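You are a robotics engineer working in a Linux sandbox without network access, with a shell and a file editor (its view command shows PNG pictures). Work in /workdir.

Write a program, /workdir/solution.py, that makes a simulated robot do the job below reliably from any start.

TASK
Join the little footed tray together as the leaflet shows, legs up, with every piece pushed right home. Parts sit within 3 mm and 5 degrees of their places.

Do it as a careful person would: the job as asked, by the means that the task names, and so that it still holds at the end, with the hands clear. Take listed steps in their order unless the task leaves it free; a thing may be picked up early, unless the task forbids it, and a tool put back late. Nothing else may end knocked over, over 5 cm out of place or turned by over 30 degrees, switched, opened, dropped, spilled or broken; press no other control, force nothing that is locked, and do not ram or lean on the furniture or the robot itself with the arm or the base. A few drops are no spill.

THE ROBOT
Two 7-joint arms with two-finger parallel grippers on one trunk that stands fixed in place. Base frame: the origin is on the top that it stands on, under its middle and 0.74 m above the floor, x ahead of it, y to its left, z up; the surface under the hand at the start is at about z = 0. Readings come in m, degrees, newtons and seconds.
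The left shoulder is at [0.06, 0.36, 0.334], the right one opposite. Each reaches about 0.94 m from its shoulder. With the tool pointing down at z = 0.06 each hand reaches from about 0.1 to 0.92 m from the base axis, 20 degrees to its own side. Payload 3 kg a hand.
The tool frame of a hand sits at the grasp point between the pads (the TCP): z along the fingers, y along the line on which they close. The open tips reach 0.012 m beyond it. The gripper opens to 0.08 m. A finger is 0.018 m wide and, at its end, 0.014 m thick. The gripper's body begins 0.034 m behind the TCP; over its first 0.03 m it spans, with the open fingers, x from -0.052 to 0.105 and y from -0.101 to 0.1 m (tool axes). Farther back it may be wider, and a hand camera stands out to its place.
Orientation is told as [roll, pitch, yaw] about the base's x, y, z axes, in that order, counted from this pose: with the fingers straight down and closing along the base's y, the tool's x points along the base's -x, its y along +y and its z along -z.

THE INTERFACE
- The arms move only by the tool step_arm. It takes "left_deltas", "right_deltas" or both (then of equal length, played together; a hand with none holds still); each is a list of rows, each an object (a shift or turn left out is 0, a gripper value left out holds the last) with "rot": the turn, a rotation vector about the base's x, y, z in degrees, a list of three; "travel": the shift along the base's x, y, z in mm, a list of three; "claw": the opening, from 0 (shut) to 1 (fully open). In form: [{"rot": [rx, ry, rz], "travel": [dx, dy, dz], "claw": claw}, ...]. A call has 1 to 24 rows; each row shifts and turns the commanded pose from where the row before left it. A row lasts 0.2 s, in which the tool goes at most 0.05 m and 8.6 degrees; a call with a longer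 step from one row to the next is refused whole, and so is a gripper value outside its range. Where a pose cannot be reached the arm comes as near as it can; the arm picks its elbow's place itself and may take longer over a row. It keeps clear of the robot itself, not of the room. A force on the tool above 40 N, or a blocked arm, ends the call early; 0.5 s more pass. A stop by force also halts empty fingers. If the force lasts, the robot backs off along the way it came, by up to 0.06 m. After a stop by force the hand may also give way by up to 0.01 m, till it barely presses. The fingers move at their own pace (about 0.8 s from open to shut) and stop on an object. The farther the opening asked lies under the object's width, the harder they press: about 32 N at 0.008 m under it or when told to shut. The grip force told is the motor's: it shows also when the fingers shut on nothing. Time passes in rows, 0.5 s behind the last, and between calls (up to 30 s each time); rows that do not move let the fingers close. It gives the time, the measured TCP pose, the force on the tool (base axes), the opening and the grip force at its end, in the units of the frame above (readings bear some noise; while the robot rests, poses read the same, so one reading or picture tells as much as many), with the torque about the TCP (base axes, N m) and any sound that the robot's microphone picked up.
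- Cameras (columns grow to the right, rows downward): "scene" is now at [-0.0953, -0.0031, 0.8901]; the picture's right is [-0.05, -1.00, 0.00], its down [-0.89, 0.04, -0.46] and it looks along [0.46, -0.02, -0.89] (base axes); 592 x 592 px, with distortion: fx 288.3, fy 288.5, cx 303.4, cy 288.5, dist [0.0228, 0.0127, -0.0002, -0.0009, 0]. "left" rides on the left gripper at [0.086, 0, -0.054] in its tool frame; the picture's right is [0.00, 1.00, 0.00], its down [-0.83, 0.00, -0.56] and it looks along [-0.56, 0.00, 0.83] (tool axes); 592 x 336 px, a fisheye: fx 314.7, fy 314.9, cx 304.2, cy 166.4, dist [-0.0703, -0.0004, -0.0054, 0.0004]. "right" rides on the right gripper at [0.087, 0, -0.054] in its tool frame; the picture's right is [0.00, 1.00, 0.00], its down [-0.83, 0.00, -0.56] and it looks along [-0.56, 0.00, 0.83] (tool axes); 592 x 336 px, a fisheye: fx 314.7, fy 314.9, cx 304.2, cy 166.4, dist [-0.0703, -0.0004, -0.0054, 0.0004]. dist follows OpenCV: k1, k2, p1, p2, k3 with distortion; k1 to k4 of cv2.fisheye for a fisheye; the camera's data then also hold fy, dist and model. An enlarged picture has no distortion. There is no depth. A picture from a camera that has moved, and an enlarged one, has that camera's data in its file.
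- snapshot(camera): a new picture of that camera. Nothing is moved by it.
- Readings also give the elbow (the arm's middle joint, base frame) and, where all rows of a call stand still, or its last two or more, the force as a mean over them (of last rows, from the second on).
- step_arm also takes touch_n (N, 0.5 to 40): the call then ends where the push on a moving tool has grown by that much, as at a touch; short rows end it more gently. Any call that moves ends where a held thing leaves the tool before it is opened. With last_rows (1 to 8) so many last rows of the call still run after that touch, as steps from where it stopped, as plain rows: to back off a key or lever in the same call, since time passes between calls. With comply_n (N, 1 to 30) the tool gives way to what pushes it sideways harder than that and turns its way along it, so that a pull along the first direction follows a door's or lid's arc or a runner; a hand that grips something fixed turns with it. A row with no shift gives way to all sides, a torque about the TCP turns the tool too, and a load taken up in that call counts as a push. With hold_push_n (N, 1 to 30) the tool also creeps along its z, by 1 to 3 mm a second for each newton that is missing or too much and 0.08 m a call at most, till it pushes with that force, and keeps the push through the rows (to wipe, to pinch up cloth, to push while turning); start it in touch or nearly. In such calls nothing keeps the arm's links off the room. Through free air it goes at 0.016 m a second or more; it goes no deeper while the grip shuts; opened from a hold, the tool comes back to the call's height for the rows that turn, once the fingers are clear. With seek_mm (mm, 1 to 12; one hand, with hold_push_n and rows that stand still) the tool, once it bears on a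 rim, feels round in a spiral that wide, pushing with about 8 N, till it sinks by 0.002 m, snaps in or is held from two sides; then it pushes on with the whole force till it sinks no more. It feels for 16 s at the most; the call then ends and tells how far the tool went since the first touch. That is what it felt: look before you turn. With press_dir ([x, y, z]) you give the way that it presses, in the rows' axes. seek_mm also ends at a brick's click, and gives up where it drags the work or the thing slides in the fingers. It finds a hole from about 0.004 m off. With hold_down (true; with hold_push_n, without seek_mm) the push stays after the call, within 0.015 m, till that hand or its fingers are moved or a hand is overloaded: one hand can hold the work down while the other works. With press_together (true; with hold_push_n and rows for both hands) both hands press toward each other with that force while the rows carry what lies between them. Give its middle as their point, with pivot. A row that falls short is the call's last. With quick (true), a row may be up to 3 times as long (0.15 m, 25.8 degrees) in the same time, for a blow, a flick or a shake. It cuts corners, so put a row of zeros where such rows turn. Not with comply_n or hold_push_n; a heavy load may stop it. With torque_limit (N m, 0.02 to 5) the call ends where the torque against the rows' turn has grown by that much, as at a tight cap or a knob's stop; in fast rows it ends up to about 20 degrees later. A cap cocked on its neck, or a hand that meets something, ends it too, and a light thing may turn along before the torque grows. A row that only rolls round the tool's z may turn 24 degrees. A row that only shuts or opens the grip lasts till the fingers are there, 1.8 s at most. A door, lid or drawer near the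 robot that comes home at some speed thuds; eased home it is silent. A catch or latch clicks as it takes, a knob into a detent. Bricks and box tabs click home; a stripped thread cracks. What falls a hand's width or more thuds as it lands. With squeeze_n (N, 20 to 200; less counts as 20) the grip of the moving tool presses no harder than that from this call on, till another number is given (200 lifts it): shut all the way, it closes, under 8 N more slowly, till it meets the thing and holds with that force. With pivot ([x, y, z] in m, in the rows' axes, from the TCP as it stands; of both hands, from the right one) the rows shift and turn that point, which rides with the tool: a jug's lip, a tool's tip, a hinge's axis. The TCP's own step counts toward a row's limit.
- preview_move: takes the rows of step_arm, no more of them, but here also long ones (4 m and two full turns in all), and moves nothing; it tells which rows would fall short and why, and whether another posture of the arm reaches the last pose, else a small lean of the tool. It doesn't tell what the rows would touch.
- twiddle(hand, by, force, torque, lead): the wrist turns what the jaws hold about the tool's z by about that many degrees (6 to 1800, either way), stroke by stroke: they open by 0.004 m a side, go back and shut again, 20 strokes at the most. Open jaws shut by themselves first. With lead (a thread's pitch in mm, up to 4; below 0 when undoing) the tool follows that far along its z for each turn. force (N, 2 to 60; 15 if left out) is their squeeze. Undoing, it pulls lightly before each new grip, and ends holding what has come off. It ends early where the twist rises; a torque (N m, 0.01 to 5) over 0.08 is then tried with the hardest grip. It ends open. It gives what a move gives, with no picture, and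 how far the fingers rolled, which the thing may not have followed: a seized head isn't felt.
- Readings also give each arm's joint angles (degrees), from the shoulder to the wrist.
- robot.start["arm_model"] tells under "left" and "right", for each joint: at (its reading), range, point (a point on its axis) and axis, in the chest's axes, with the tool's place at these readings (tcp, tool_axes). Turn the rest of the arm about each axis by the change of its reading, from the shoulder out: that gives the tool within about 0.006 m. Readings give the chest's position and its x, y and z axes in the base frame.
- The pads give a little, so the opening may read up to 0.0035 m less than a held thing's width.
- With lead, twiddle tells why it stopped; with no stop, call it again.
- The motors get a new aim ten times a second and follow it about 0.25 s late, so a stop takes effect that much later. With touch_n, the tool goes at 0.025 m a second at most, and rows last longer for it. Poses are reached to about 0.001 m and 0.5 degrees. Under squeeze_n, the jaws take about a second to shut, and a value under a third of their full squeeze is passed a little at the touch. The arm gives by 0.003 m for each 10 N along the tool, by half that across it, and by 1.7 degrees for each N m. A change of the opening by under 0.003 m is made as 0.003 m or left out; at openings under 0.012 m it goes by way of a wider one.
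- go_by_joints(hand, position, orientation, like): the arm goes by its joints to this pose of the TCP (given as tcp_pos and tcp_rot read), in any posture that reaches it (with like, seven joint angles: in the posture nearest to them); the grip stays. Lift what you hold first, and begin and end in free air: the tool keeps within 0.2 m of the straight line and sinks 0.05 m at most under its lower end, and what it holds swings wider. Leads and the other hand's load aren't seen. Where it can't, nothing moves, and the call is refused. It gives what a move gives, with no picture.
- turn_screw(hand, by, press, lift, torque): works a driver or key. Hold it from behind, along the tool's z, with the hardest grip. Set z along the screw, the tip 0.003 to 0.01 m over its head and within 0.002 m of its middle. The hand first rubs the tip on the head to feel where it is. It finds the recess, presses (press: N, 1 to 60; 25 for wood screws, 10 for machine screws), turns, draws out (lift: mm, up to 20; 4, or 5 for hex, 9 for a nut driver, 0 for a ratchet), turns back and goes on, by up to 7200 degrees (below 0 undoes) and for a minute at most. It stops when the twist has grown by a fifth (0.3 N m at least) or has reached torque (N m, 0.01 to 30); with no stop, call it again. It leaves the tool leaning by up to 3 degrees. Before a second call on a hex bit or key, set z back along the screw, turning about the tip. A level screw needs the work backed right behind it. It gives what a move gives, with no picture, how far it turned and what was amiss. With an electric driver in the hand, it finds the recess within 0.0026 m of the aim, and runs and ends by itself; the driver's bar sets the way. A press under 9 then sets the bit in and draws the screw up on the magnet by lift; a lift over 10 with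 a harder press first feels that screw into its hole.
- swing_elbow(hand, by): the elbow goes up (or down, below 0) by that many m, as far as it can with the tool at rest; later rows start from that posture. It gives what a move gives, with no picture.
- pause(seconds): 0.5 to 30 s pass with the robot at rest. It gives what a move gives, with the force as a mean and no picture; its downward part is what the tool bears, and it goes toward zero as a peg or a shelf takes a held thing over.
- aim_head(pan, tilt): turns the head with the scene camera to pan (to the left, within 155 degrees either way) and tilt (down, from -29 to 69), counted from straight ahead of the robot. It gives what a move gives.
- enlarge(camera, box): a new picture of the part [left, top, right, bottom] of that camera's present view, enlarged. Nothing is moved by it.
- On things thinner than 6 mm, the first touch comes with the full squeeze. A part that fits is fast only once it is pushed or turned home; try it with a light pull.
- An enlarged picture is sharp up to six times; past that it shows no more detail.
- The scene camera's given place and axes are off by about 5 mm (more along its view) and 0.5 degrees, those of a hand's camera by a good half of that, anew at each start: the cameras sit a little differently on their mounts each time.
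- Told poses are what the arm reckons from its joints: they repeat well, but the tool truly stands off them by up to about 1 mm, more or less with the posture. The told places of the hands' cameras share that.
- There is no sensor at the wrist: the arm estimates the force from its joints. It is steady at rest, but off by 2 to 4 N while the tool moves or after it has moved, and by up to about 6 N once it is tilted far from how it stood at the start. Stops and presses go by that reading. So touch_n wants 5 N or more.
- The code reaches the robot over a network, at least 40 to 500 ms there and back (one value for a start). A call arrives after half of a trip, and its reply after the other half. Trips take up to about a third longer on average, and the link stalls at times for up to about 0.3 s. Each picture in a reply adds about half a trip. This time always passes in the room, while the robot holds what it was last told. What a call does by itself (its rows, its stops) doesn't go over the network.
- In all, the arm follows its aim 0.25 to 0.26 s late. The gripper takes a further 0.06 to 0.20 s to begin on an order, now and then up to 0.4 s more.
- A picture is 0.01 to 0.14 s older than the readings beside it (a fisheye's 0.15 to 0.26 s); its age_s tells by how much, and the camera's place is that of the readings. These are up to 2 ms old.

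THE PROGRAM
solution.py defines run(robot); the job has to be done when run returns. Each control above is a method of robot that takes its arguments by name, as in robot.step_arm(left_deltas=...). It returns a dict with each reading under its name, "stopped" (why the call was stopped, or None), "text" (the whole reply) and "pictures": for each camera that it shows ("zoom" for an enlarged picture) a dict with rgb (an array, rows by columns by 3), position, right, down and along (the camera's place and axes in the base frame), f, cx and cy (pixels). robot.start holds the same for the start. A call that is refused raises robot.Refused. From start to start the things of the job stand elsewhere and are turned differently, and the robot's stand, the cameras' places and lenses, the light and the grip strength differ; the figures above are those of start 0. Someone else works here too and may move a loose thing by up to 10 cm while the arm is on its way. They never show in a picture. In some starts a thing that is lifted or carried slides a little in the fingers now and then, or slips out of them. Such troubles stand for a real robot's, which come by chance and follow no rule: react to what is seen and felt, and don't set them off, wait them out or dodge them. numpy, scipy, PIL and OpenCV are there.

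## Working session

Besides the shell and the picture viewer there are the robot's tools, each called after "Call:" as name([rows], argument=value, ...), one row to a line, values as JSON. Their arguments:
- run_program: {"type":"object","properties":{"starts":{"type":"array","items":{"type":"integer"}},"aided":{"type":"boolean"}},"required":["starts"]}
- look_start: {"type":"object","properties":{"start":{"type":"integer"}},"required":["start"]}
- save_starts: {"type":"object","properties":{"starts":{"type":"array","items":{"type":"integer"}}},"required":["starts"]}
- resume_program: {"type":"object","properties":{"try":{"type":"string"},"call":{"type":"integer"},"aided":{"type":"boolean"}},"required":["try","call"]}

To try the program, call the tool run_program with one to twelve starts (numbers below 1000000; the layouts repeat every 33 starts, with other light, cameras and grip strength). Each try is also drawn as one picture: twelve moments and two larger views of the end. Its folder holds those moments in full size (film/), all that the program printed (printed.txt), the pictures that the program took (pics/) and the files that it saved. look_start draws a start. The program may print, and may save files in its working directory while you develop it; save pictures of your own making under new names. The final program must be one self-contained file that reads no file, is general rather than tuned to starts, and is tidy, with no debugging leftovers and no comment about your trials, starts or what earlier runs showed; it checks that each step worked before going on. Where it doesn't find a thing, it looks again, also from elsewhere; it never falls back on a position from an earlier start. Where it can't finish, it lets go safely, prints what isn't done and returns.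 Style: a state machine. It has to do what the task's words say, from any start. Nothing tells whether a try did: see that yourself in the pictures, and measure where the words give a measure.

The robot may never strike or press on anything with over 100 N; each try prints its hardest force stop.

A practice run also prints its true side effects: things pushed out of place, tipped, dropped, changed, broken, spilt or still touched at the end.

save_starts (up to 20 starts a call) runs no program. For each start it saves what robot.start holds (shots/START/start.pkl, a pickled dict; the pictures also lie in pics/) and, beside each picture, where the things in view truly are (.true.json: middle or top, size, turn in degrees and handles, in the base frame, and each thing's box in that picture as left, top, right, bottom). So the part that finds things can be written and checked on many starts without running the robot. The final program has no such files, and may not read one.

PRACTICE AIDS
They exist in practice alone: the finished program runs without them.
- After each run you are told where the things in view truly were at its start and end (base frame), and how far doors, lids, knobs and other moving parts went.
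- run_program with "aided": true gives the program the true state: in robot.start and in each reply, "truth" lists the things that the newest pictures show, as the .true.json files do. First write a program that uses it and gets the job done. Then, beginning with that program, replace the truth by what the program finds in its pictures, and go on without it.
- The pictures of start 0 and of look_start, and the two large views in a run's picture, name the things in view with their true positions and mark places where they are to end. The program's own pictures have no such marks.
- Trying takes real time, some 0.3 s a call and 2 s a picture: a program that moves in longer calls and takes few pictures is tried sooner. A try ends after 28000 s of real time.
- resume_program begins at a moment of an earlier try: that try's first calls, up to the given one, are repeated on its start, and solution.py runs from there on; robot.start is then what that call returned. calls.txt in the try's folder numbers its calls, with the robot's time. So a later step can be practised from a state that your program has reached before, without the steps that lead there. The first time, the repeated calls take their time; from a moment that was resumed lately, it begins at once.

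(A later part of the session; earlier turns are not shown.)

```bash
cd /workdir && cat src/e_arm.py src/f_plan.py
```

```text
# ---------------------------------------------------------------------------------------------
# The arms and cameras
# ---------------------------------------------------------------------------------------------

MAX_ROWS = 24
FAST, CARRY, GUARDED = 42.0, 30.0, 12.0  # mm for each row
PARK_HEIGHT = 420.0
PARK_JOINTS = [-58, -17, 0, 128, 0, 70, 0]  # the posture there with the elbow upright
MAX_SWIVEL = 40.0
STICTION = np.array([0.55, 0.55, 0.55, 0.35, 0.35, 0.35])  # how far a free tool may rest off its aim


class Trouble(Exception):
    """A step did not work out."""


def lean(tools):
    """How far the tools point away from straight down."""
    return np.degrees(np.arccos(np.clip(-tools[..., 2, 2], -1, 1)))


def limb(start, end, thickness):
    length = np.linalg.norm(end - start)
    return Thing('arm', Shape([block(thickness, thickness, -50, length + 50, tone=VAGUE)]),
                 shift(*start) @ swing(Z, end - start))


def line_between(start, end, step):
    """Poses along the straight way, at most a step and 8 degrees apart."""
    distance, angle = apart(start, end)
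    count = int(max(distance / step, angle / 8)) + 1
    return [displaced(start, difference(start, end) * (k + 1) / count) for k in range(count)]


def rows_through(start, poses):
    steps = [difference(first, second) for first, second in zip([start] + poses, poses)]
    return [{'travel': step[:3].tolist(), 'rot': step[3:].tolist()} for step in steps]


class Arm:
    def __init__(self, rig, side):
        start = rig.robot.start
        self.rig, self.side, self.sign = rig, side, 1 if side == 'left' else -1
        self.shoulder = np.add(start['chest position'], start['arm_model'][side]['point'][0]) * 1000
        self.mount_error = np.zeros(6)
        self.held = self.hold = self.grip = None  # the piece in the fingers, how, and its pose in the tool frame
        self.read(start)
        self.aim = self.pose
        self.camera = (inverse(self.pose) @ camera_pose(start['pictures'][side]))[:3, 3]
        self.home = self.from_polar([430, 58 * self.sign, PARK_HEIGHT, 0, 0, 0])

    def read(self, reply):
        axes = Rotation.from_euler('xyz', reply[f'{self.side}_tcp_rot'], degrees=True).as_matrix()
        self.pose = pose(np.array(reply[f'{self.side}_tcp_pos']) * 1000, axes) @ TOOL_DOWN
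        self.elbow = np.array(reply[f'{self.side}_elbow']) * 1000
        self.gap = reply[f'{self.side}_finger_gap'] * 1000
        self.swivel = abs(reply[f'{self.side}_joint angles'][2])  # of the elbow, out of its upright plane
        if self.held:
            self.held.pose = self.pose @ self.grip

    def note_grip(self):
        self.grip = inverse(self.pose) @ self.held.pose

    @property
    def empty(self):
        return self.gap < 4.0

    @property
    def askew(self):
        """Whether the held piece is wedged between the fingers by its edges."""
        return self.gap > self.hold.width + 1.0

    @property
    def parked(self):
        return (apart(self.pose, self.home) < 5).all()

    # What the arm can reach, and the room it takes.

    def wrist_frames(self, tools):
        """The tool frames turned about their z so that x points to the shoulder."""
        frames = np.array(tools)
        frames[..., :3, 1] = unit(np.cross(frames[..., :3, 2], self.shoulder - frames[..., :3, 3]))
        frames[..., :3, 0] = np.cross(frames[..., :3, 1], frames[..., :3, 2])
        return frames

    def strain(self, tools):
        """0 for a comfortable tool pose; about 1 where the arm comes to its limits."""
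        tools = np.asarray(tools)
        wrists = self.wrist_frames(tools)
        stretch = np.linalg.norm((wrists @ np.r_[WRIST_CENTRE, 1])[..., :3] - self.shoulder, axis=-1)
        cosine, sine = ((tools[..., :3, 0] * wrists[..., :3, axis]).sum(-1) for axis in (0, 1))
        twist = wrapped(45 * self.sign - heading((cosine, sine)))
        nearness = np.linalg.norm(tools[..., :2, 3] - self.shoulder[:2], axis=-1)
        excess = [(stretch - 600) / 105, (340 - stretch) / 120, (255 - stretch) / 22, (380 - nearness) / 170,
                  (np.abs(twist) - 120) / 38, np.abs(twist) / 450, lean(tools) / 100]
        return (np.maximum(excess, 0) ** 2).sum(0)

    def room(self, tools, things):
        """The least room around the hand and the wrist at the tool poses; the wrist minds the trunk itself."""
        foreign = [thing for thing in things if thing is not TRUNK]
        return min(clearance(PALM, tools, things), clearance(WRIST, self.wrist_frames(tools), foreign))

    def fingers(self):
        return Thing('fingers', fingers_shape(round(self.gap)), self.pose)

    def body(self):
        wrist = self.wrist_frames(self.pose)
        return [self.fingers(), Thing('palm', PALM, self.pose), Thing('wrist', WRIST, wrist),
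                limb(self.shoulder, self.elbow, 140),
                limb(self.elbow, transform(wrist, WRIST_CENTRE), 130)]

    # Ways. Long ones go round the shoulder, which keeps the last joint within its range.

    def polar(self, tool):
        """Radius, bearing and height of the tool, its lean (two numbers) and its twist."""
        offset = tool[:3, 3] - self.shoulder
        local = turn(Z, -heading(offset)) @ tool @ TOOL_DOWN
        tilt = swing(Z, local[:3, 2])
        twist = wrapped(heading(tilt[:3, :3].T @ local[:3, 0]), -45 * self.sign)
        return np.r_[np.linalg.norm(offset[:2]), heading(offset), tool[2, 3], difference(np.eye(4), tilt)[3:5], twist]

    def from_polar(self, values):
        radius, bearing, height, lean_x, lean_y, twist = values
        return (shift(*self.shoulder[:2]) @ turn(Z, bearing) @ shift(radius, 0, height)
                @ motion(np.array([0, 0, 0, lean_x, lean_y, 0])) @ turn(Z, twist) @ TOOL_DOWN)

    def way(self, start, stops, step):
        poses = []
        for end in stops:
            if (apart(start, end) < (170, 15)).all():
                poses += line_between(start, end, step)
            else:
                first, last = self.polar(start), self.polar(end)
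                change = last - first
                length = np.linalg.norm([change[0], np.radians(change[1]) * max(first[0], last[0]), change[2]])
                angle = abs(change[1] + change[5]) + np.linalg.norm(change[3:5])
                for share in np.linspace(0, 1, int(max(length / step, angle / 7.8)) + 2)[1:]:
                    poses += line_between(poses[-1] if poses else start, self.from_polar(first + change * share), 49)
            start = end
        return poses

    def reaches(self, stops):
        """Asks the robot whether the arm can go through these poses from where it stands."""
        ways = [self.way(start, [end], FAST) for start, end in zip([self.aim] + stops, stops)]
        stride = max(5, sum(map(len, ways)) // (MAX_ROWS - len(stops)) + 1)
        poses = [tool for way in ways for tool in way[::-stride][::-1]]
        try:
            reply = self.rig.robot.preview_move(**{f'{self.side}_deltas': rows_through(self.aim, poses)})
        except self.rig.robot.Refused:
            return False
        return 'fall short' not in reply['text']

    # Moving.

    def play(self, poses, opening=None, pressing=False, **options):
        """Sends the tool through the poses; gives the reason if it was stopped, else None."""
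        for first in range(0, len(poses), MAX_ROWS):
            part, start = poses[first:first + MAX_ROWS], self.aim
            rows = rows_through(start, part)
            if opening is not None:
                rows[0]['claw'] = float(np.clip(opening / FULL_OPENING, 0, 1))
            stopped = self.rig.call('step_arm', **{f'{self.side}_deltas': rows}, **options)['stopped']
            self.aim = part[-1]
            if not stopped and (apart(self.pose, self.aim) > (12, 6)).any():
                stopped = 'it fell short'
            if stopped:
                self.aim = min(line_between(start, part[-1], 0.2), key=lambda p: apart(p, self.pose).sum())
            if stopped or not pressing:
                self.aim = displaced(self.pose, np.clip(difference(self.pose, self.aim), -STICTION, STICTION))
            if stopped:
                return stopped
        return None

    def go(self, stops, opening=None, step=None):
        """A move through free air that ends at rest."""
        for _ in range(2):
            poses = self.way(self.aim, stops, step or (CARRY if self.held else FAST))
            stopped = self.play(poses + poses[-1:] * 2, opening)
            if stopped:
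                raise Trouble(f'the {self.side} arm was stopped: {stopped}')
            if (apart(self.pose, stops[-1]) < (2.0, 1.2)).all():
                return
            stops = stops[-1:]
        raise Trouble(f'the {self.side} arm fell short')

    def feel(self, goal, step=GUARDED, force=8.0, opening=None):
        """A slow straight move that ends at a touch; tells whether it was stopped."""
        return self.play(line_between(self.aim, goal, step), opening, touch_n=force) is not None

    def set_opening(self, opening):
        self.play([self.aim] * 2, opening)

    def straighten(self):
        """Parks the arm by its joints, with the elbow upright; over many moves that wanders to one side."""
        angles = Rotation.from_matrix((self.home @ TOOL_DOWN)[:3, :3]).as_euler('xyz', degrees=True)
        self.rig.call('go_by_joints', hand=self.side, position=(self.home[:3, 3] / 1000).tolist(),
                      orientation=angles.tolist(), like=PARK_JOINTS)
        self.aim = self.pose


class Rig:
    """The robot's controls, with both arms' readings kept up to date."""

    def __init__(self, robot):
        self.robot = robot
        self.arms = [Arm(self, side) for side in ('left', 'right')]
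        self.scene_error = np.zeros(6)
        self.lenses = dict(robot.start['pictures'])
        self.scene_pose = camera_pose(self.lenses['scene'])

    def call(self, control, **arguments):
        try:
            reply = getattr(self.robot, control)(**arguments)
        except self.robot.Refused as refusal:
            raise Trouble(f'{control} was refused: {refusal}') from refusal
        if 'left_tcp_pos' in reply:
            for arm in self.arms:
                arm.read(reply)
        return reply

    def other(self, arm):
        return self.arms[arm is self.arms[0]]

    def picture(self, camera, box=None):
        if box is None:
            return self.call('snapshot', camera=camera)['pictures'][camera]
        return self.call('enlarge', camera=camera, box=[int(n) for n in box])['pictures']['zoom']

    def hand_view(self, arm):
        """The enlarged middle of a hand camera's picture, once the arm is at rest."""
        height, width = self.lenses[arm.side]['rgb'].shape[:2]
        box = [(width - height) / 2, 0, (width + height) / 2, height]
        self.call('pause', seconds=0.5)
        view = View(self.picture(arm.side, box), arm.mount_error, [arm.fingers(), TRUNK] + self.other(arm).body())
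        view.told[:3, 3] = transform(arm.pose, arm.camera)  # keeps the camera rigid with the tool's reading
        return view

    def scene_view(self, point=None, radius=200.0):
        """The scene camera's whole picture, or the part around a point."""
        box, lens = None, self.lenses['scene']
        if point is not None:
            local, size = transform(inverse(self.scene_pose), point), lens['rgb'].shape[0]
            half = np.clip(lens['f'] * radius / local[2], size / 12, size / 2)
            middle = np.clip(local[:2] / local[2] * lens['f'] + (lens['cx'], lens['cy']), half, size - half)
            box = np.r_[middle - half, middle + half]
        return View(self.picture('scene', box), self.scene_error,
                    [TRUNK] + [part for arm in self.arms for part in arm.body()])


# ---------------------------------------------------------------------------------------------
# Planning: which hand takes which piece, how, and where to
# ---------------------------------------------------------------------------------------------

MAX_STRAIN = 3.0  # beyond it, the robot is not even asked whether it reaches a pose
SAFE_HEIGHT = 155.0  # of the tool: its fingers are then above every piece, wherever it stands
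PALM_ROOM, FINGER_ROOM, TRAVEL_ROOM = 4.0, 1.2, 18.0
LOAD_ROOM = 30.0  # round a carried piece, which may slide in the fingers
HOME = 1.8  # how far above its place a piece may seem to be and still count as right home

Grasp = namedtuple('Grasp', 'cost tool hold opening')
Seat = namedtuple('Seat', 'place goal')  # the goal is the piece's pose in the panel's frame
Job = namedtuple('Job', 'arm piece grasp target place', defaults=(None, None))  # the target is a tool pose
Handover = namedtuple('Handover', 'where grasp')  # the piece's pose in the air; the taker's grasp there
CELL = 5.0
GRID = np.stack(np.meshgrid(np.arange(0, 1000, CELL), np.arange(-900, 900, CELL), indexing='ij'), -1)
DICE = np.random.default_rng(0)


def up_to(count, items):
    return itertools.islice(items, count)


def raised(frame, height):
    return shift(z=max(height - frame[2, 3], 0)) @ frame


def stand_off(tool):
    """Where the hand stops to look before it goes in along its own axis."""
    return tool @ shift(z=-np.clip((SAFE_HEIGHT - tool[2, 3]) / max(-tool[2, 2], 0.3), 70, 170))


def grasps(kind, where):
    """Ways to take a piece at this pose from above, whether or not there is room for them."""
    found = []
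    for hold, sign in itertools.product(kind.holds, (1, -1)):
        closing = sign * where[:3, :3] @ hold.axis
        slope = abs(90 - angle_between(closing, Z))
        if slope > 50:
            continue
        for ease in (0, 0.35, 0.7, 1) if slope > 4 else (0,):
            across = unit(closing * [1, 1, 1 - ease])
            down = unit(across * across[2] - Z)
            upright = pose(transform(where, hold.point), np.c_[np.cross(across, down), across, down])
            blind = hold.point[0] * (where[:3, 0] @ upright[:3, 0]) < 0
            found += [Grasp(hold.cost + blind + abs(pitch) / 150 + ease * slope / 30,
                            upright @ turn(Y, pitch), hold, hold.width + 20)
                      for pitch in (0, -15, 15, -30, 30, -45, 45, -58, 58)]
    return found


def fitted_in(arm, grasp, piece, obstacles):
    """The grasp as deep and as wide open as there is room for; None if there is none."""
    reach = ((transform(piece.pose, piece.shape.corners) - grasp.tool[:3, 3]) @ grasp.tool[:3, 2]).min()
    near = [thing for thing in obstacles if clearance(fingers_shape(50), grasp.tool, [thing]) < 60]
    for back in np.arange(0, min(FINGER_TIP - 5 - reach, 14) + 0.1, 1.0):
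        tool = grasp.tool @ shift(z=-back)
        if clearance(fingers_shape(grasp.hold.width), tool, near) < FINGER_ROOM:
            continue
        way_in = [tool @ shift(z=-distance) for distance in (0, 15, 35, 60, 100)]
        for spare in (20, 13, 8):
            if clearance(fingers_shape(grasp.hold.width + spare), way_in, near) >= FINGER_ROOM:
< truncated lines 314-386 >
...r of each other, also on their ways in and out."""
    for tool, gap, other, other_gap in ((giver_tool, giver_gap, taker_tool, taker_gap),
                                        (taker_tool, taker_gap, giver_tool, giver_gap)):
        way = [tool @ shift(z=-distance) for distance in (0, 20, 45, 80)]
        still = [Thing('palm', PALM, other), Thing('fingers', fingers_shape(round(other_gap)), other)]
        if min(clearance(shape, way, still) for shape in (PALM, fingers_shape(round(gap)))) < 6:
            return False
    return True


class Bench:
    """What is known to be where, and what follows from it for the hands."""

    def __init__(self):
        self.panel, self.boards, self.leaflet, self.pieces = None, [], None, []

    def things(self, *without):
        everything = [self.panel, self.leaflet] + self.boards + [p for p in self.pieces if not p.lost]
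        return [thing for thing in everything if thing and thing not in without]

    def obstacles(self, *without):
        return self.things(*without) + [TRUNK, TABLE]

    def tray(self):
        return [self.panel] + [piece for piece in self.pieces if piece.place is not None]

    def stocked(self, board):
        """The board with the pieces that are still on their stands."""
        return [board] + [piece for piece in self.loose()
                          if any(coincide(piece, piece.pose, board.pose @ where, 4, 8) for where in piece.kind.shelf)]

    def lost(self, kind=None):
        return [piece for piece in self.pieces if piece.lost and kind in (None, piece.kind)]

    def strays(self):
        """The loose pieces that lie on the tray."""
        space = Thing('tray', TRAY_SPACE, self.panel.pose)
        return [piece for piece in self.loose() if clearance(piece.shape, piece.pose, [space]) < 0]

    def loose(self, kind=None):
        return [p for p in self.pieces if p.place is None and not p.lost and kind in (None, p.kind)]

    def seats(self, kind):
        taken = [piece.place for piece in self.pieces if piece.kind is kind]
        return [Seat(place, where @ spin) for place, where in enumerate(kind.places) if place not in taken
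                for spin in kind.symmetries]

    def vacancies(self, kind):
        """The poses of the free places and of the empty stands."""
        stands = [board.pose @ where for board in self.boards for where in kind.shelf]
        return ([self.panel.pose @ seat.goal for seat in self.seats(kind)[::len(kind.symmetries)]]
                + [where for where in stands if not any(coincide(p, p.pose, where) for p in self.loose(kind))])

    def next_kind(self):
        return next((kind for kind in LEAFLET_ORDER if self.seats(kind)), None)

    def misfit(self, piece):
        """The seat nearest to where the piece is, and how far its worst corner is from there."""
        kind, local = piece.kind, inverse(self.panel.pose) @ piece.pose
        seats = [Seat(place, where @ spin) for place, where in enumerate(kind.places) for spin in kind.symmetries]
        errors = [transform(local, kind.shape.corners) - transform(seat.goal, kind.shape.corners) for seat in seats]
        best = int(np.argmin([np.linalg.norm(error, axis=1).max() for error in errors]))
        return seats[best], errors[best]

    def seat_of(self, piece, height):
        """The seat whose joint the piece is in, with no corner more than that height above home."""
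        seat, errors = self.misfit(piece)
        inside = np.linalg.norm(errors[:, :2], axis=1).max() < 5.0 and -3.5 < errors[:, 2].max() < height
        return seat if inside and not piece.lost else None

    def book(self, piece, height=HOME):
        """Notes whether the piece is joined: that is, whether it sits right home in a place."""
        seat, piece.place = self.seat_of(piece, height), None
        if seat:
            piece.place, piece.pose = seat.place, self.panel.pose @ seat.goal

    def burdens(self, piece):
        """The other loose pieces that are in the way of lifting this one."""
        lifted = [shift(z=height) @ piece.pose for height in (6, 15, 30)]
        return [other for other in self.loose() if other is not piece and clearance(piece.shape, lifted, [other]) < -1.5]

    def blockers(self, arms, piece):
        """The loose pieces that lie on a piece, or without which it could be taken."""
        near = [other for other in self.loose() if other is not piece and clearance(piece.shape, piece.pose, [other]) < 95]
        return self.burdens(piece) or [other for other in near if any(self.takings(arms, [piece], other))]

    def seat_strains(self, arm, kind, grips):
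        """The free seats, the tool's pose at each for each grip, and the strain there."""
        seats = self.seats(kind)
        tools = self.panel.pose @ np.array([seat.goal for seat in seats]) @ inverse(grips)[:, None]
        return seats, tools, lift_strain(arm, tools)

    def placements(self, arm, piece, grip, width, preferred=None):
        """The seats that a piece can be brought to with this grip, with the tool's pose there, best first."""
        seats, (tools,), (strains,) = self.seat_strains(arm, piece.kind, [grip])
        costs = strains + [0.6 * (seat.place != preferred) for seat in seats]
        others = [other for other in self.loose() if other is not piece]
        return ((seats[n], tools[n]) for n in np.argsort(costs)
                if strains[n] < MAX_STRAIN and has_room(arm, tools[n], width, self.obstacles(piece))
                and clearance(piece.shape, [shift(z=z) @ tools[n] @ grip for z in (0, 30, 60)], others) > 2)

    def ranked_jobs(self, arms, pieces):
        """Jobs that take a piece to a place in one go, cheapest first, whether or not there is room."""
        options, table = [], np.full((len(pieces), len(pieces[0].kind.places)), 12.0)
        for (row, piece), arm in itertools.product(enumerate(pieces), arms):
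            ways = grasps(piece.kind, piece.pose)
            tools = np.array([grasp.tool for grasp in ways])
            seats, ends, strains = self.seat_strains(arm, piece.kind, inverse(tools) @ piece.pose)
            at_piece = lift_strain(arm, tools)[:, None]
            costs = strains + at_piece + np.array([[grasp.cost + hesitation(piece)] for grasp in ways])
            costs += np.linalg.norm(ends[..., :3, 3] - tools[:, None, :3, 3], axis=2) / 1000
            costs += np.abs(tools[:, None, :3, 0] - ends[..., :3, 0]).sum(2) / 30 + lean(ends) / 70
            for way, number in np.argwhere(np.maximum(strains, at_piece) < MAX_STRAIN):
                place = seats[number].place
                options.append((costs[way, number], row, place, arm, ways[way]))
                table[row, place] = min(table[row, place], costs[way, number])
        shares = set(zip(*linear_sum_assignment(table ** 2)))
        options.sort(key=lambda option: option[0] + 0.6 * (option[1:3] not in shares))
        jobs = {}
        for _, row, place, arm, grasp in options:
            jobs.setdefault((arm, id(grasp)), Job(arm, pieces[row], grasp, place=place))
        return jobs.values()

    def feasible(self, jobs, *ignored):
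        """Those of the jobs that the hand has room for, with their grasps fitted in."""
        for job in jobs:
            grasp = fitted_in(job.arm, job.grasp, job.piece, self.obstacles(job.piece, *ignored))
            if grasp:
                yield job._replace(grasp=grasp)

    def takings(self, arms, pieces, *ignored):
        """Jobs that just take one of the pieces up, easiest first."""
        options = []
        for arm, piece in itertools.product(arms, pieces):
            ways = grasps(piece.kind, piece.pose)
            strains = lift_strain(arm, np.array([grasp.tool for grasp in ways]))
            options += [(strain + grasp.cost + hesitation(piece), Job(arm, piece, grasp))
                        for strain, grasp in zip(strains, ways) if strain < MAX_STRAIN]
        return self.feasible((job for _, job in sorted(options, key=lambda option: option[0])), *ignored)

    def jobs(self, arms, pieces):
        """Ways to go on with one of the pieces, best first: straight to its seat, by way of the other
        hand, by laying it or its neighbour elsewhere, or by dragging it to where it can be taken."""
        free = [piece for piece in pieces if not self.burdens(piece)]
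        due = [piece for piece in free if piece.kind is self.next_kind()]
        for job in self.feasible(self.ranked_jobs(arms, due) if due else []):
            for _, tool in up_to(2, self.placements(job.arm, job.piece, grip_of(job), job.grasp.hold.width, job.place)):
                yield job._replace(target=tool)
        for job in up_to(40, self.takings(arms, due)):
            taker = arms[job.arm is arms[0]]
            for where, _ in up_to(1, self.handovers(job.arm, taker, job.piece, grip_of(job), job.grasp.hold.width)):
                yield job._replace(target=where @ inverse(grip_of(job)))
        yield from self.clearings(arms, free)
        for piece in pieces:
            yield from self.clearings(arms, [other for other in self.blockers(arms, piece) if not self.burdens(other)])
        for piece in pieces:
            yield from self.draggings(arms, piece)

    def handovers(self, giver, taker, piece, grip, width):
        """Ways to pass a piece to the other hand such that this one can bring it to a seat."""
        ways_up = {round(spin[2, 2]): spin for spin in piece.kind.symmetries}.values()
        ways = [grasp._replace(tool=inverse(spin) @ grasp.tool) for spin in ways_up for grasp in grasps(piece.kind, spin)]
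        _, tools, strains = self.seat_strains(taker, piece.kind, inverse([grasp.tool for grasp in ways]))
        costs = (strains + lean(tools) / 70).min(1) + [grasp.cost for grasp in ways]
        for grasp in (ways[n] for n in np.argsort(costs) if strains[n].min() < 1.2):
            if (not hands_part(inverse(grip), width + 14, grasp.tool, grasp.opening)
                    or clearance(PALM, grasp.tool, [Thing('piece', piece.shape, np.eye(4))]) < PALM_ROOM
                    or not any(self.placements(taker, piece, inverse(grasp.tool), grasp.hold.width))):
                continue
            for meeting in meeting_poses(giver, taker, inverse(grip), grasp.tool)[:12]:
                hands = ((giver, meeting @ inverse(grip)), (taker, meeting @ grasp.tool))
                if all(arm.room([tool, tool @ shift(z=-90)], self.obstacles(piece)) > TRAVEL_ROOM for arm, tool in hands):
                    yield Handover(meeting, grasp._replace(tool=meeting @ grasp.tool))
                    break

    def on_table(self, points):
        """Whether the points are surely over the table: between the things that stand on it."""
        feet = [transform(thing.pose, thing.shape.corners)[:, :2] for thing in self.things(*self.pieces)]
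        return Delaunay(np.concatenate(feet + [ARM_BASES])).find_simplex(points[..., :2]) >= 0

    def ground(self, piece):
        """Maps over GRID: the height, the way to the next step or the table's rim, and that to tall things."""
        eye = 1e5 * Z
        rays = unit(np.c_[GRID.reshape(-1, 2), np.zeros(GRID.size // 2)] - eye)
        heights = (eye[2] + cast(eye, rays, self.obstacles(piece))[0] * rays[:, 2]).reshape(GRID.shape[:2])
        flat = self.on_table(GRID) & (heights < 9) & (ndimage.morphological_gradient(heights, 2) < 1)
        return heights, CELL * ndimage.distance_transform_edt(flat), CELL * ndimage.distance_transform_edt(heights < 45)

    def free_spots(self, arm, piece, grip, width):
        """Tool poses that lay a held piece in the open, on the table or on a board."""
        heights, margins, openness = self.ground(piece)
        points = np.r_[piece.shape.corners, inner_points(piece.shape, 40, DICE)]
        for rest in rest_poses(piece, grip, width):
            spots = np.array([turn(Z, yaw) @ rest for yaw in range(0, 360, 10)])[DICE.integers(36, size=20000)]
            spots[:, :3, 3] += DICE.choice(np.dstack([GRID, heights])[margins > 12], len(spots))
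            under = points @ spots[:, :3, :3].transpose(0, 2, 1) + spots[:, None, :3, 3]
            margin, tools = on_grid(margins, under).min(1), spots @ inverse(grip)
            costs = lift_strain(arm, tools) + np.linalg.norm(spots[:, :2, 3] - piece.middle[:2], axis=1) / 900
            costs -= np.minimum(margin, 35) / 50 + np.minimum(on_grid(openness, under).mean(1), 130) / 100
            for tool in tools[margin > 9][np.argsort(costs[margin > 9])[:250]]:
                if lift_strain(arm, tool) < MAX_STRAIN and has_room(arm, tool, width, self.obstacles(piece)):
                    yield tool

    def clearings(self, arms, pieces):
        """Jobs that lay one of the pieces elsewhere."""
        for job in up_to(10, self.takings(arms, pieces)):
            for tool in up_to(2, self.free_spots(job.arm, job.piece, grip_of(job), job.grasp.hold.width)):
                yield job._replace(target=tool)

    def draggings(self, arms, piece):
        """Jobs that draw a piece along under the shut fingertips, to where it can be taken."""
        obstacles = self.obstacles(piece)
        for distance, bearing in itertools.product((30, 55, 80), DICE.permutation(range(0, 360, 30))):
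            move = shift(*turn(Z, bearing)[:3, 0] * distance)
            way = line_between(shift(z=3) @ piece.pose, shift(z=3) @ move @ piece.pose, 10)
            if (clearance(piece.shape, way, obstacles) < 0 or not self.on_table(transform(move, piece.middle))
                    or not any(self.takings(arms, [Piece(piece.kind, move @ piece.pose)], piece))):
                continue
            for tool, arm in itertools.product(fingertip_poses(piece), arms):
                if all(lift_strain(arm, end) < 1.2 and has_room(arm, end, 0, obstacles) for end in (tool, move @ tool)):
                    yield Job(arm, piece, Grasp(0, tool, None, 0), move @ tool)
                    break

    def viewpoints(self, arm, point, distance, count=3):
        """Tool poses from which the hand's camera sees a point, from directions far apart."""
        found = []
        for yaw in range(0, 360, 15):
            tool = shift(*point) @ turn(Z, yaw) @ TOOL_DOWN @ shift(*-(HAND_CAMERA + distance * HAND_CAMERA_AXIS))
            eye = transform(tool, HAND_CAMERA)
            walls = [thing for thing in (self.leaflet, TRUNK) if thing]
            if (arm.strain(tool) < 0.5 and cast(eye, unit(point - eye)[None], walls)[0][0] > distance
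                    and min(arm.room([tool], self.obstacles()),
                            clearance(fingers_shape(80), tool, self.obstacles())) > TRAVEL_ROOM):
                found.append(tool)
        found.sort(key=lambda tool: arm.polar(tool)[5])
        chosen = [found[int(n)] for n in np.unique(np.linspace(0, len(found) - 1, count).round())] if found else []
        ends = [abs(arm.polar(tool)[5] - arm.polar(arm.aim)[5]) for tool in chosen]
        return chosen[::-1] if chosen and ends[-1] < ends[0] else chosen
```

```bash
cd /workdir && sed -n 50,145p src/f_plan.py
```

```text
                      for pitch in (0, -15, 15, -30, 30, -45, 45, -58, 58)]
    return found


def fitted_in(arm, grasp, piece, obstacles):
    """The grasp as deep and as wide open as there is room for; None if there is none."""
    reach = ((transform(piece.pose, piece.shape.corners) - grasp.tool[:3, 3]) @ grasp.tool[:3, 2]).min()
    near = [thing for thing in obstacles if clearance(fingers_shape(50), grasp.tool, [thing]) < 60]
    for back in np.arange(0, min(FINGER_TIP - 5 - reach, 14) + 0.1, 1.0):
        tool = grasp.tool @ shift(z=-back)
        if clearance(fingers_shape(grasp.hold.width), tool, near) < FINGER_ROOM:
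            continue
        way_in = [tool @ shift(z=-distance) for distance in (0, 15, 35, 60, 100)]
        for spare in (20, 13, 8):
            if clearance(fingers_shape(grasp.hold.width + spare), way_in, near) >= FINGER_ROOM:
                way_out = [shift(z=height) @ tool for height in (30, 70, 130)]
                if min(arm.room(way_in + way_out, obstacles), arm.room(way_in, [piece])) < PALM_ROOM:
                    return None
                return grasp._replace(cost=grasp.cost + (20 - spare) / 40, tool=tool, opening=grasp.hold.width + spare)
    return None


def has_room(arm, tool, width, obstacles):
    """Whether the hand can come down to this pose and open there."""
    way = [shift(z=height) @ tool for height in (0, 20, 45, 80, 130)]
    return (clearance(fingers_shape(round(width) + 14), way, obstacles) >= FINGER_ROOM
            and arm.room(way, obstacles) >= PALM_ROOM)


def lift_strain(arm, tools):
    """The strain at the tool poses and above them, whichever is more."""
    return np.maximum(arm.strain(tools), arm.strain(shift(z=110) @ tools))


def grip_of(job):
    """The piece's pose in the tool's frame, once it is grasped."""
    return inverse(job.grasp.tool) @ job.piece.pose


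def hesitation(piece):
    """A random cost that grows with the failures at a piece, so that other ways get their turn."""
    return piece.failures * DICE.uniform(0.1, 0.5)


def on_grid(values, points):
    """The values of a map over GRID under the points."""
    cells = np.clip(np.round((points[..., :2] - GRID[0, 0]) / CELL).astype(int), 0, np.array(values.shape) - 1)
    return values[cells[..., 0], cells[..., 1]]


def rest_poses(piece, grip, width):
    """A held piece lowered to the ground at the origin: level on its nearest face, or only level lengthwise."""
    length = piece.pose[:3, :3] @ piece.kind.long_axis
    upright = piece.kind is LEG and abs(length[2]) > 0.9
    level = swing(length, length * ([0, 0, 1] if upright else [1, 1, 0])) @ piece.pose
    face = level[:3, np.abs(level[2, :3]).argmax()]
    for where in (swing(face, face * Z) @ level, level):
        corners = transform(where, piece.shape.corners)
        where = shift(*-corners.mean(0)[:2], -corners[:, 2].min()) @ where
        jutting = 2 * FINGER_ROOM - clearance(fingers_shape(round(width) + 14), where @ inverse(grip), [TABLE])
        if jutting < 16:
            yield shift(z=max(jutting, 0)) @ where


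def fingertip_poses(piece):
    """Tool poses that set the shut fingertips on top of a piece, the most central and upright first."""
    frame, length = piece.pose @ lengthwise(piece), np.ptp(piece.shape.corners, axis=0).max()
    for share, pitch, yaw in itertools.product((0, -0.2, 0.2, -0.35, 0.35), (0, -25, 25), range(0, 360, 30)):
        above = transform(frame, share * length * X) + 200 * Z
        top = above - cast(above, -Z[None], [piece])[0][0] * Z
        if np.isfinite(top).all():
            yield shift(*top) @ turn(Z, yaw) @ TOOL_DOWN @ turn(Y, pitch) @ shift(9 * np.sign(pitch), 0, -FINGER_TIP)


def meeting_poses(giver, taker, giver_tool, taker_tool):
    """Poses in the air for a piece with two tools on it (given in its frame), easiest first."""
    wrists = [transform(tool, -200 * Z) for tool in (giver_tool, taker_tool)]
    up = unit(-giver_tool[:3, 2] - taker_tool[:3, 2])
    leftward = unit(np.cross(np.cross(up, (wrists[0] - wrists[1]) * giver.sign), up))
    frame = pose((giver_tool[:3, 3] + taker_tool[:3, 3]) / 2, np.c_[np.cross(leftward, up), leftward, up])
    poses = np.array([shift(x, y, z) @ turn(Z, yaw) @ inverse(frame) for x in (560, 480, 400) for y in (-90, 0, 90)
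                      for z in (230, 330) for yaw in (-25, 0, 25)])
    strains = np.maximum(giver.strain(poses @ giver_tool), taker.strain(poses @ taker_tool))
    return [poses[n] for n in np.argsort(strains + poses[:, 2, 3] / 2000) if strains[n] < 0.8]


def hands_part(giver_tool, giver_gap, taker_tool, taker_gap):
    """Whether two hands on one piece keep clear of each other, also on their ways in and out."""
    for tool, gap, other, other_gap in ((giver_tool, giver_gap, taker_tool, taker_gap),
                                        (taker_tool, taker_gap, giver_tool, giver_gap)):
        way = [tool @ shift(z=-distance) for distance in (0, 20, 45, 80)]
        still = [Thing('palm', PALM, other), Thing('fingers', fingers_shape(round(other_gap)), other)]
        if min(clearance(shape, way, still) for shape in (PALM, fingers_shape(round(gap)))) < 6:
            return False
    return True
```

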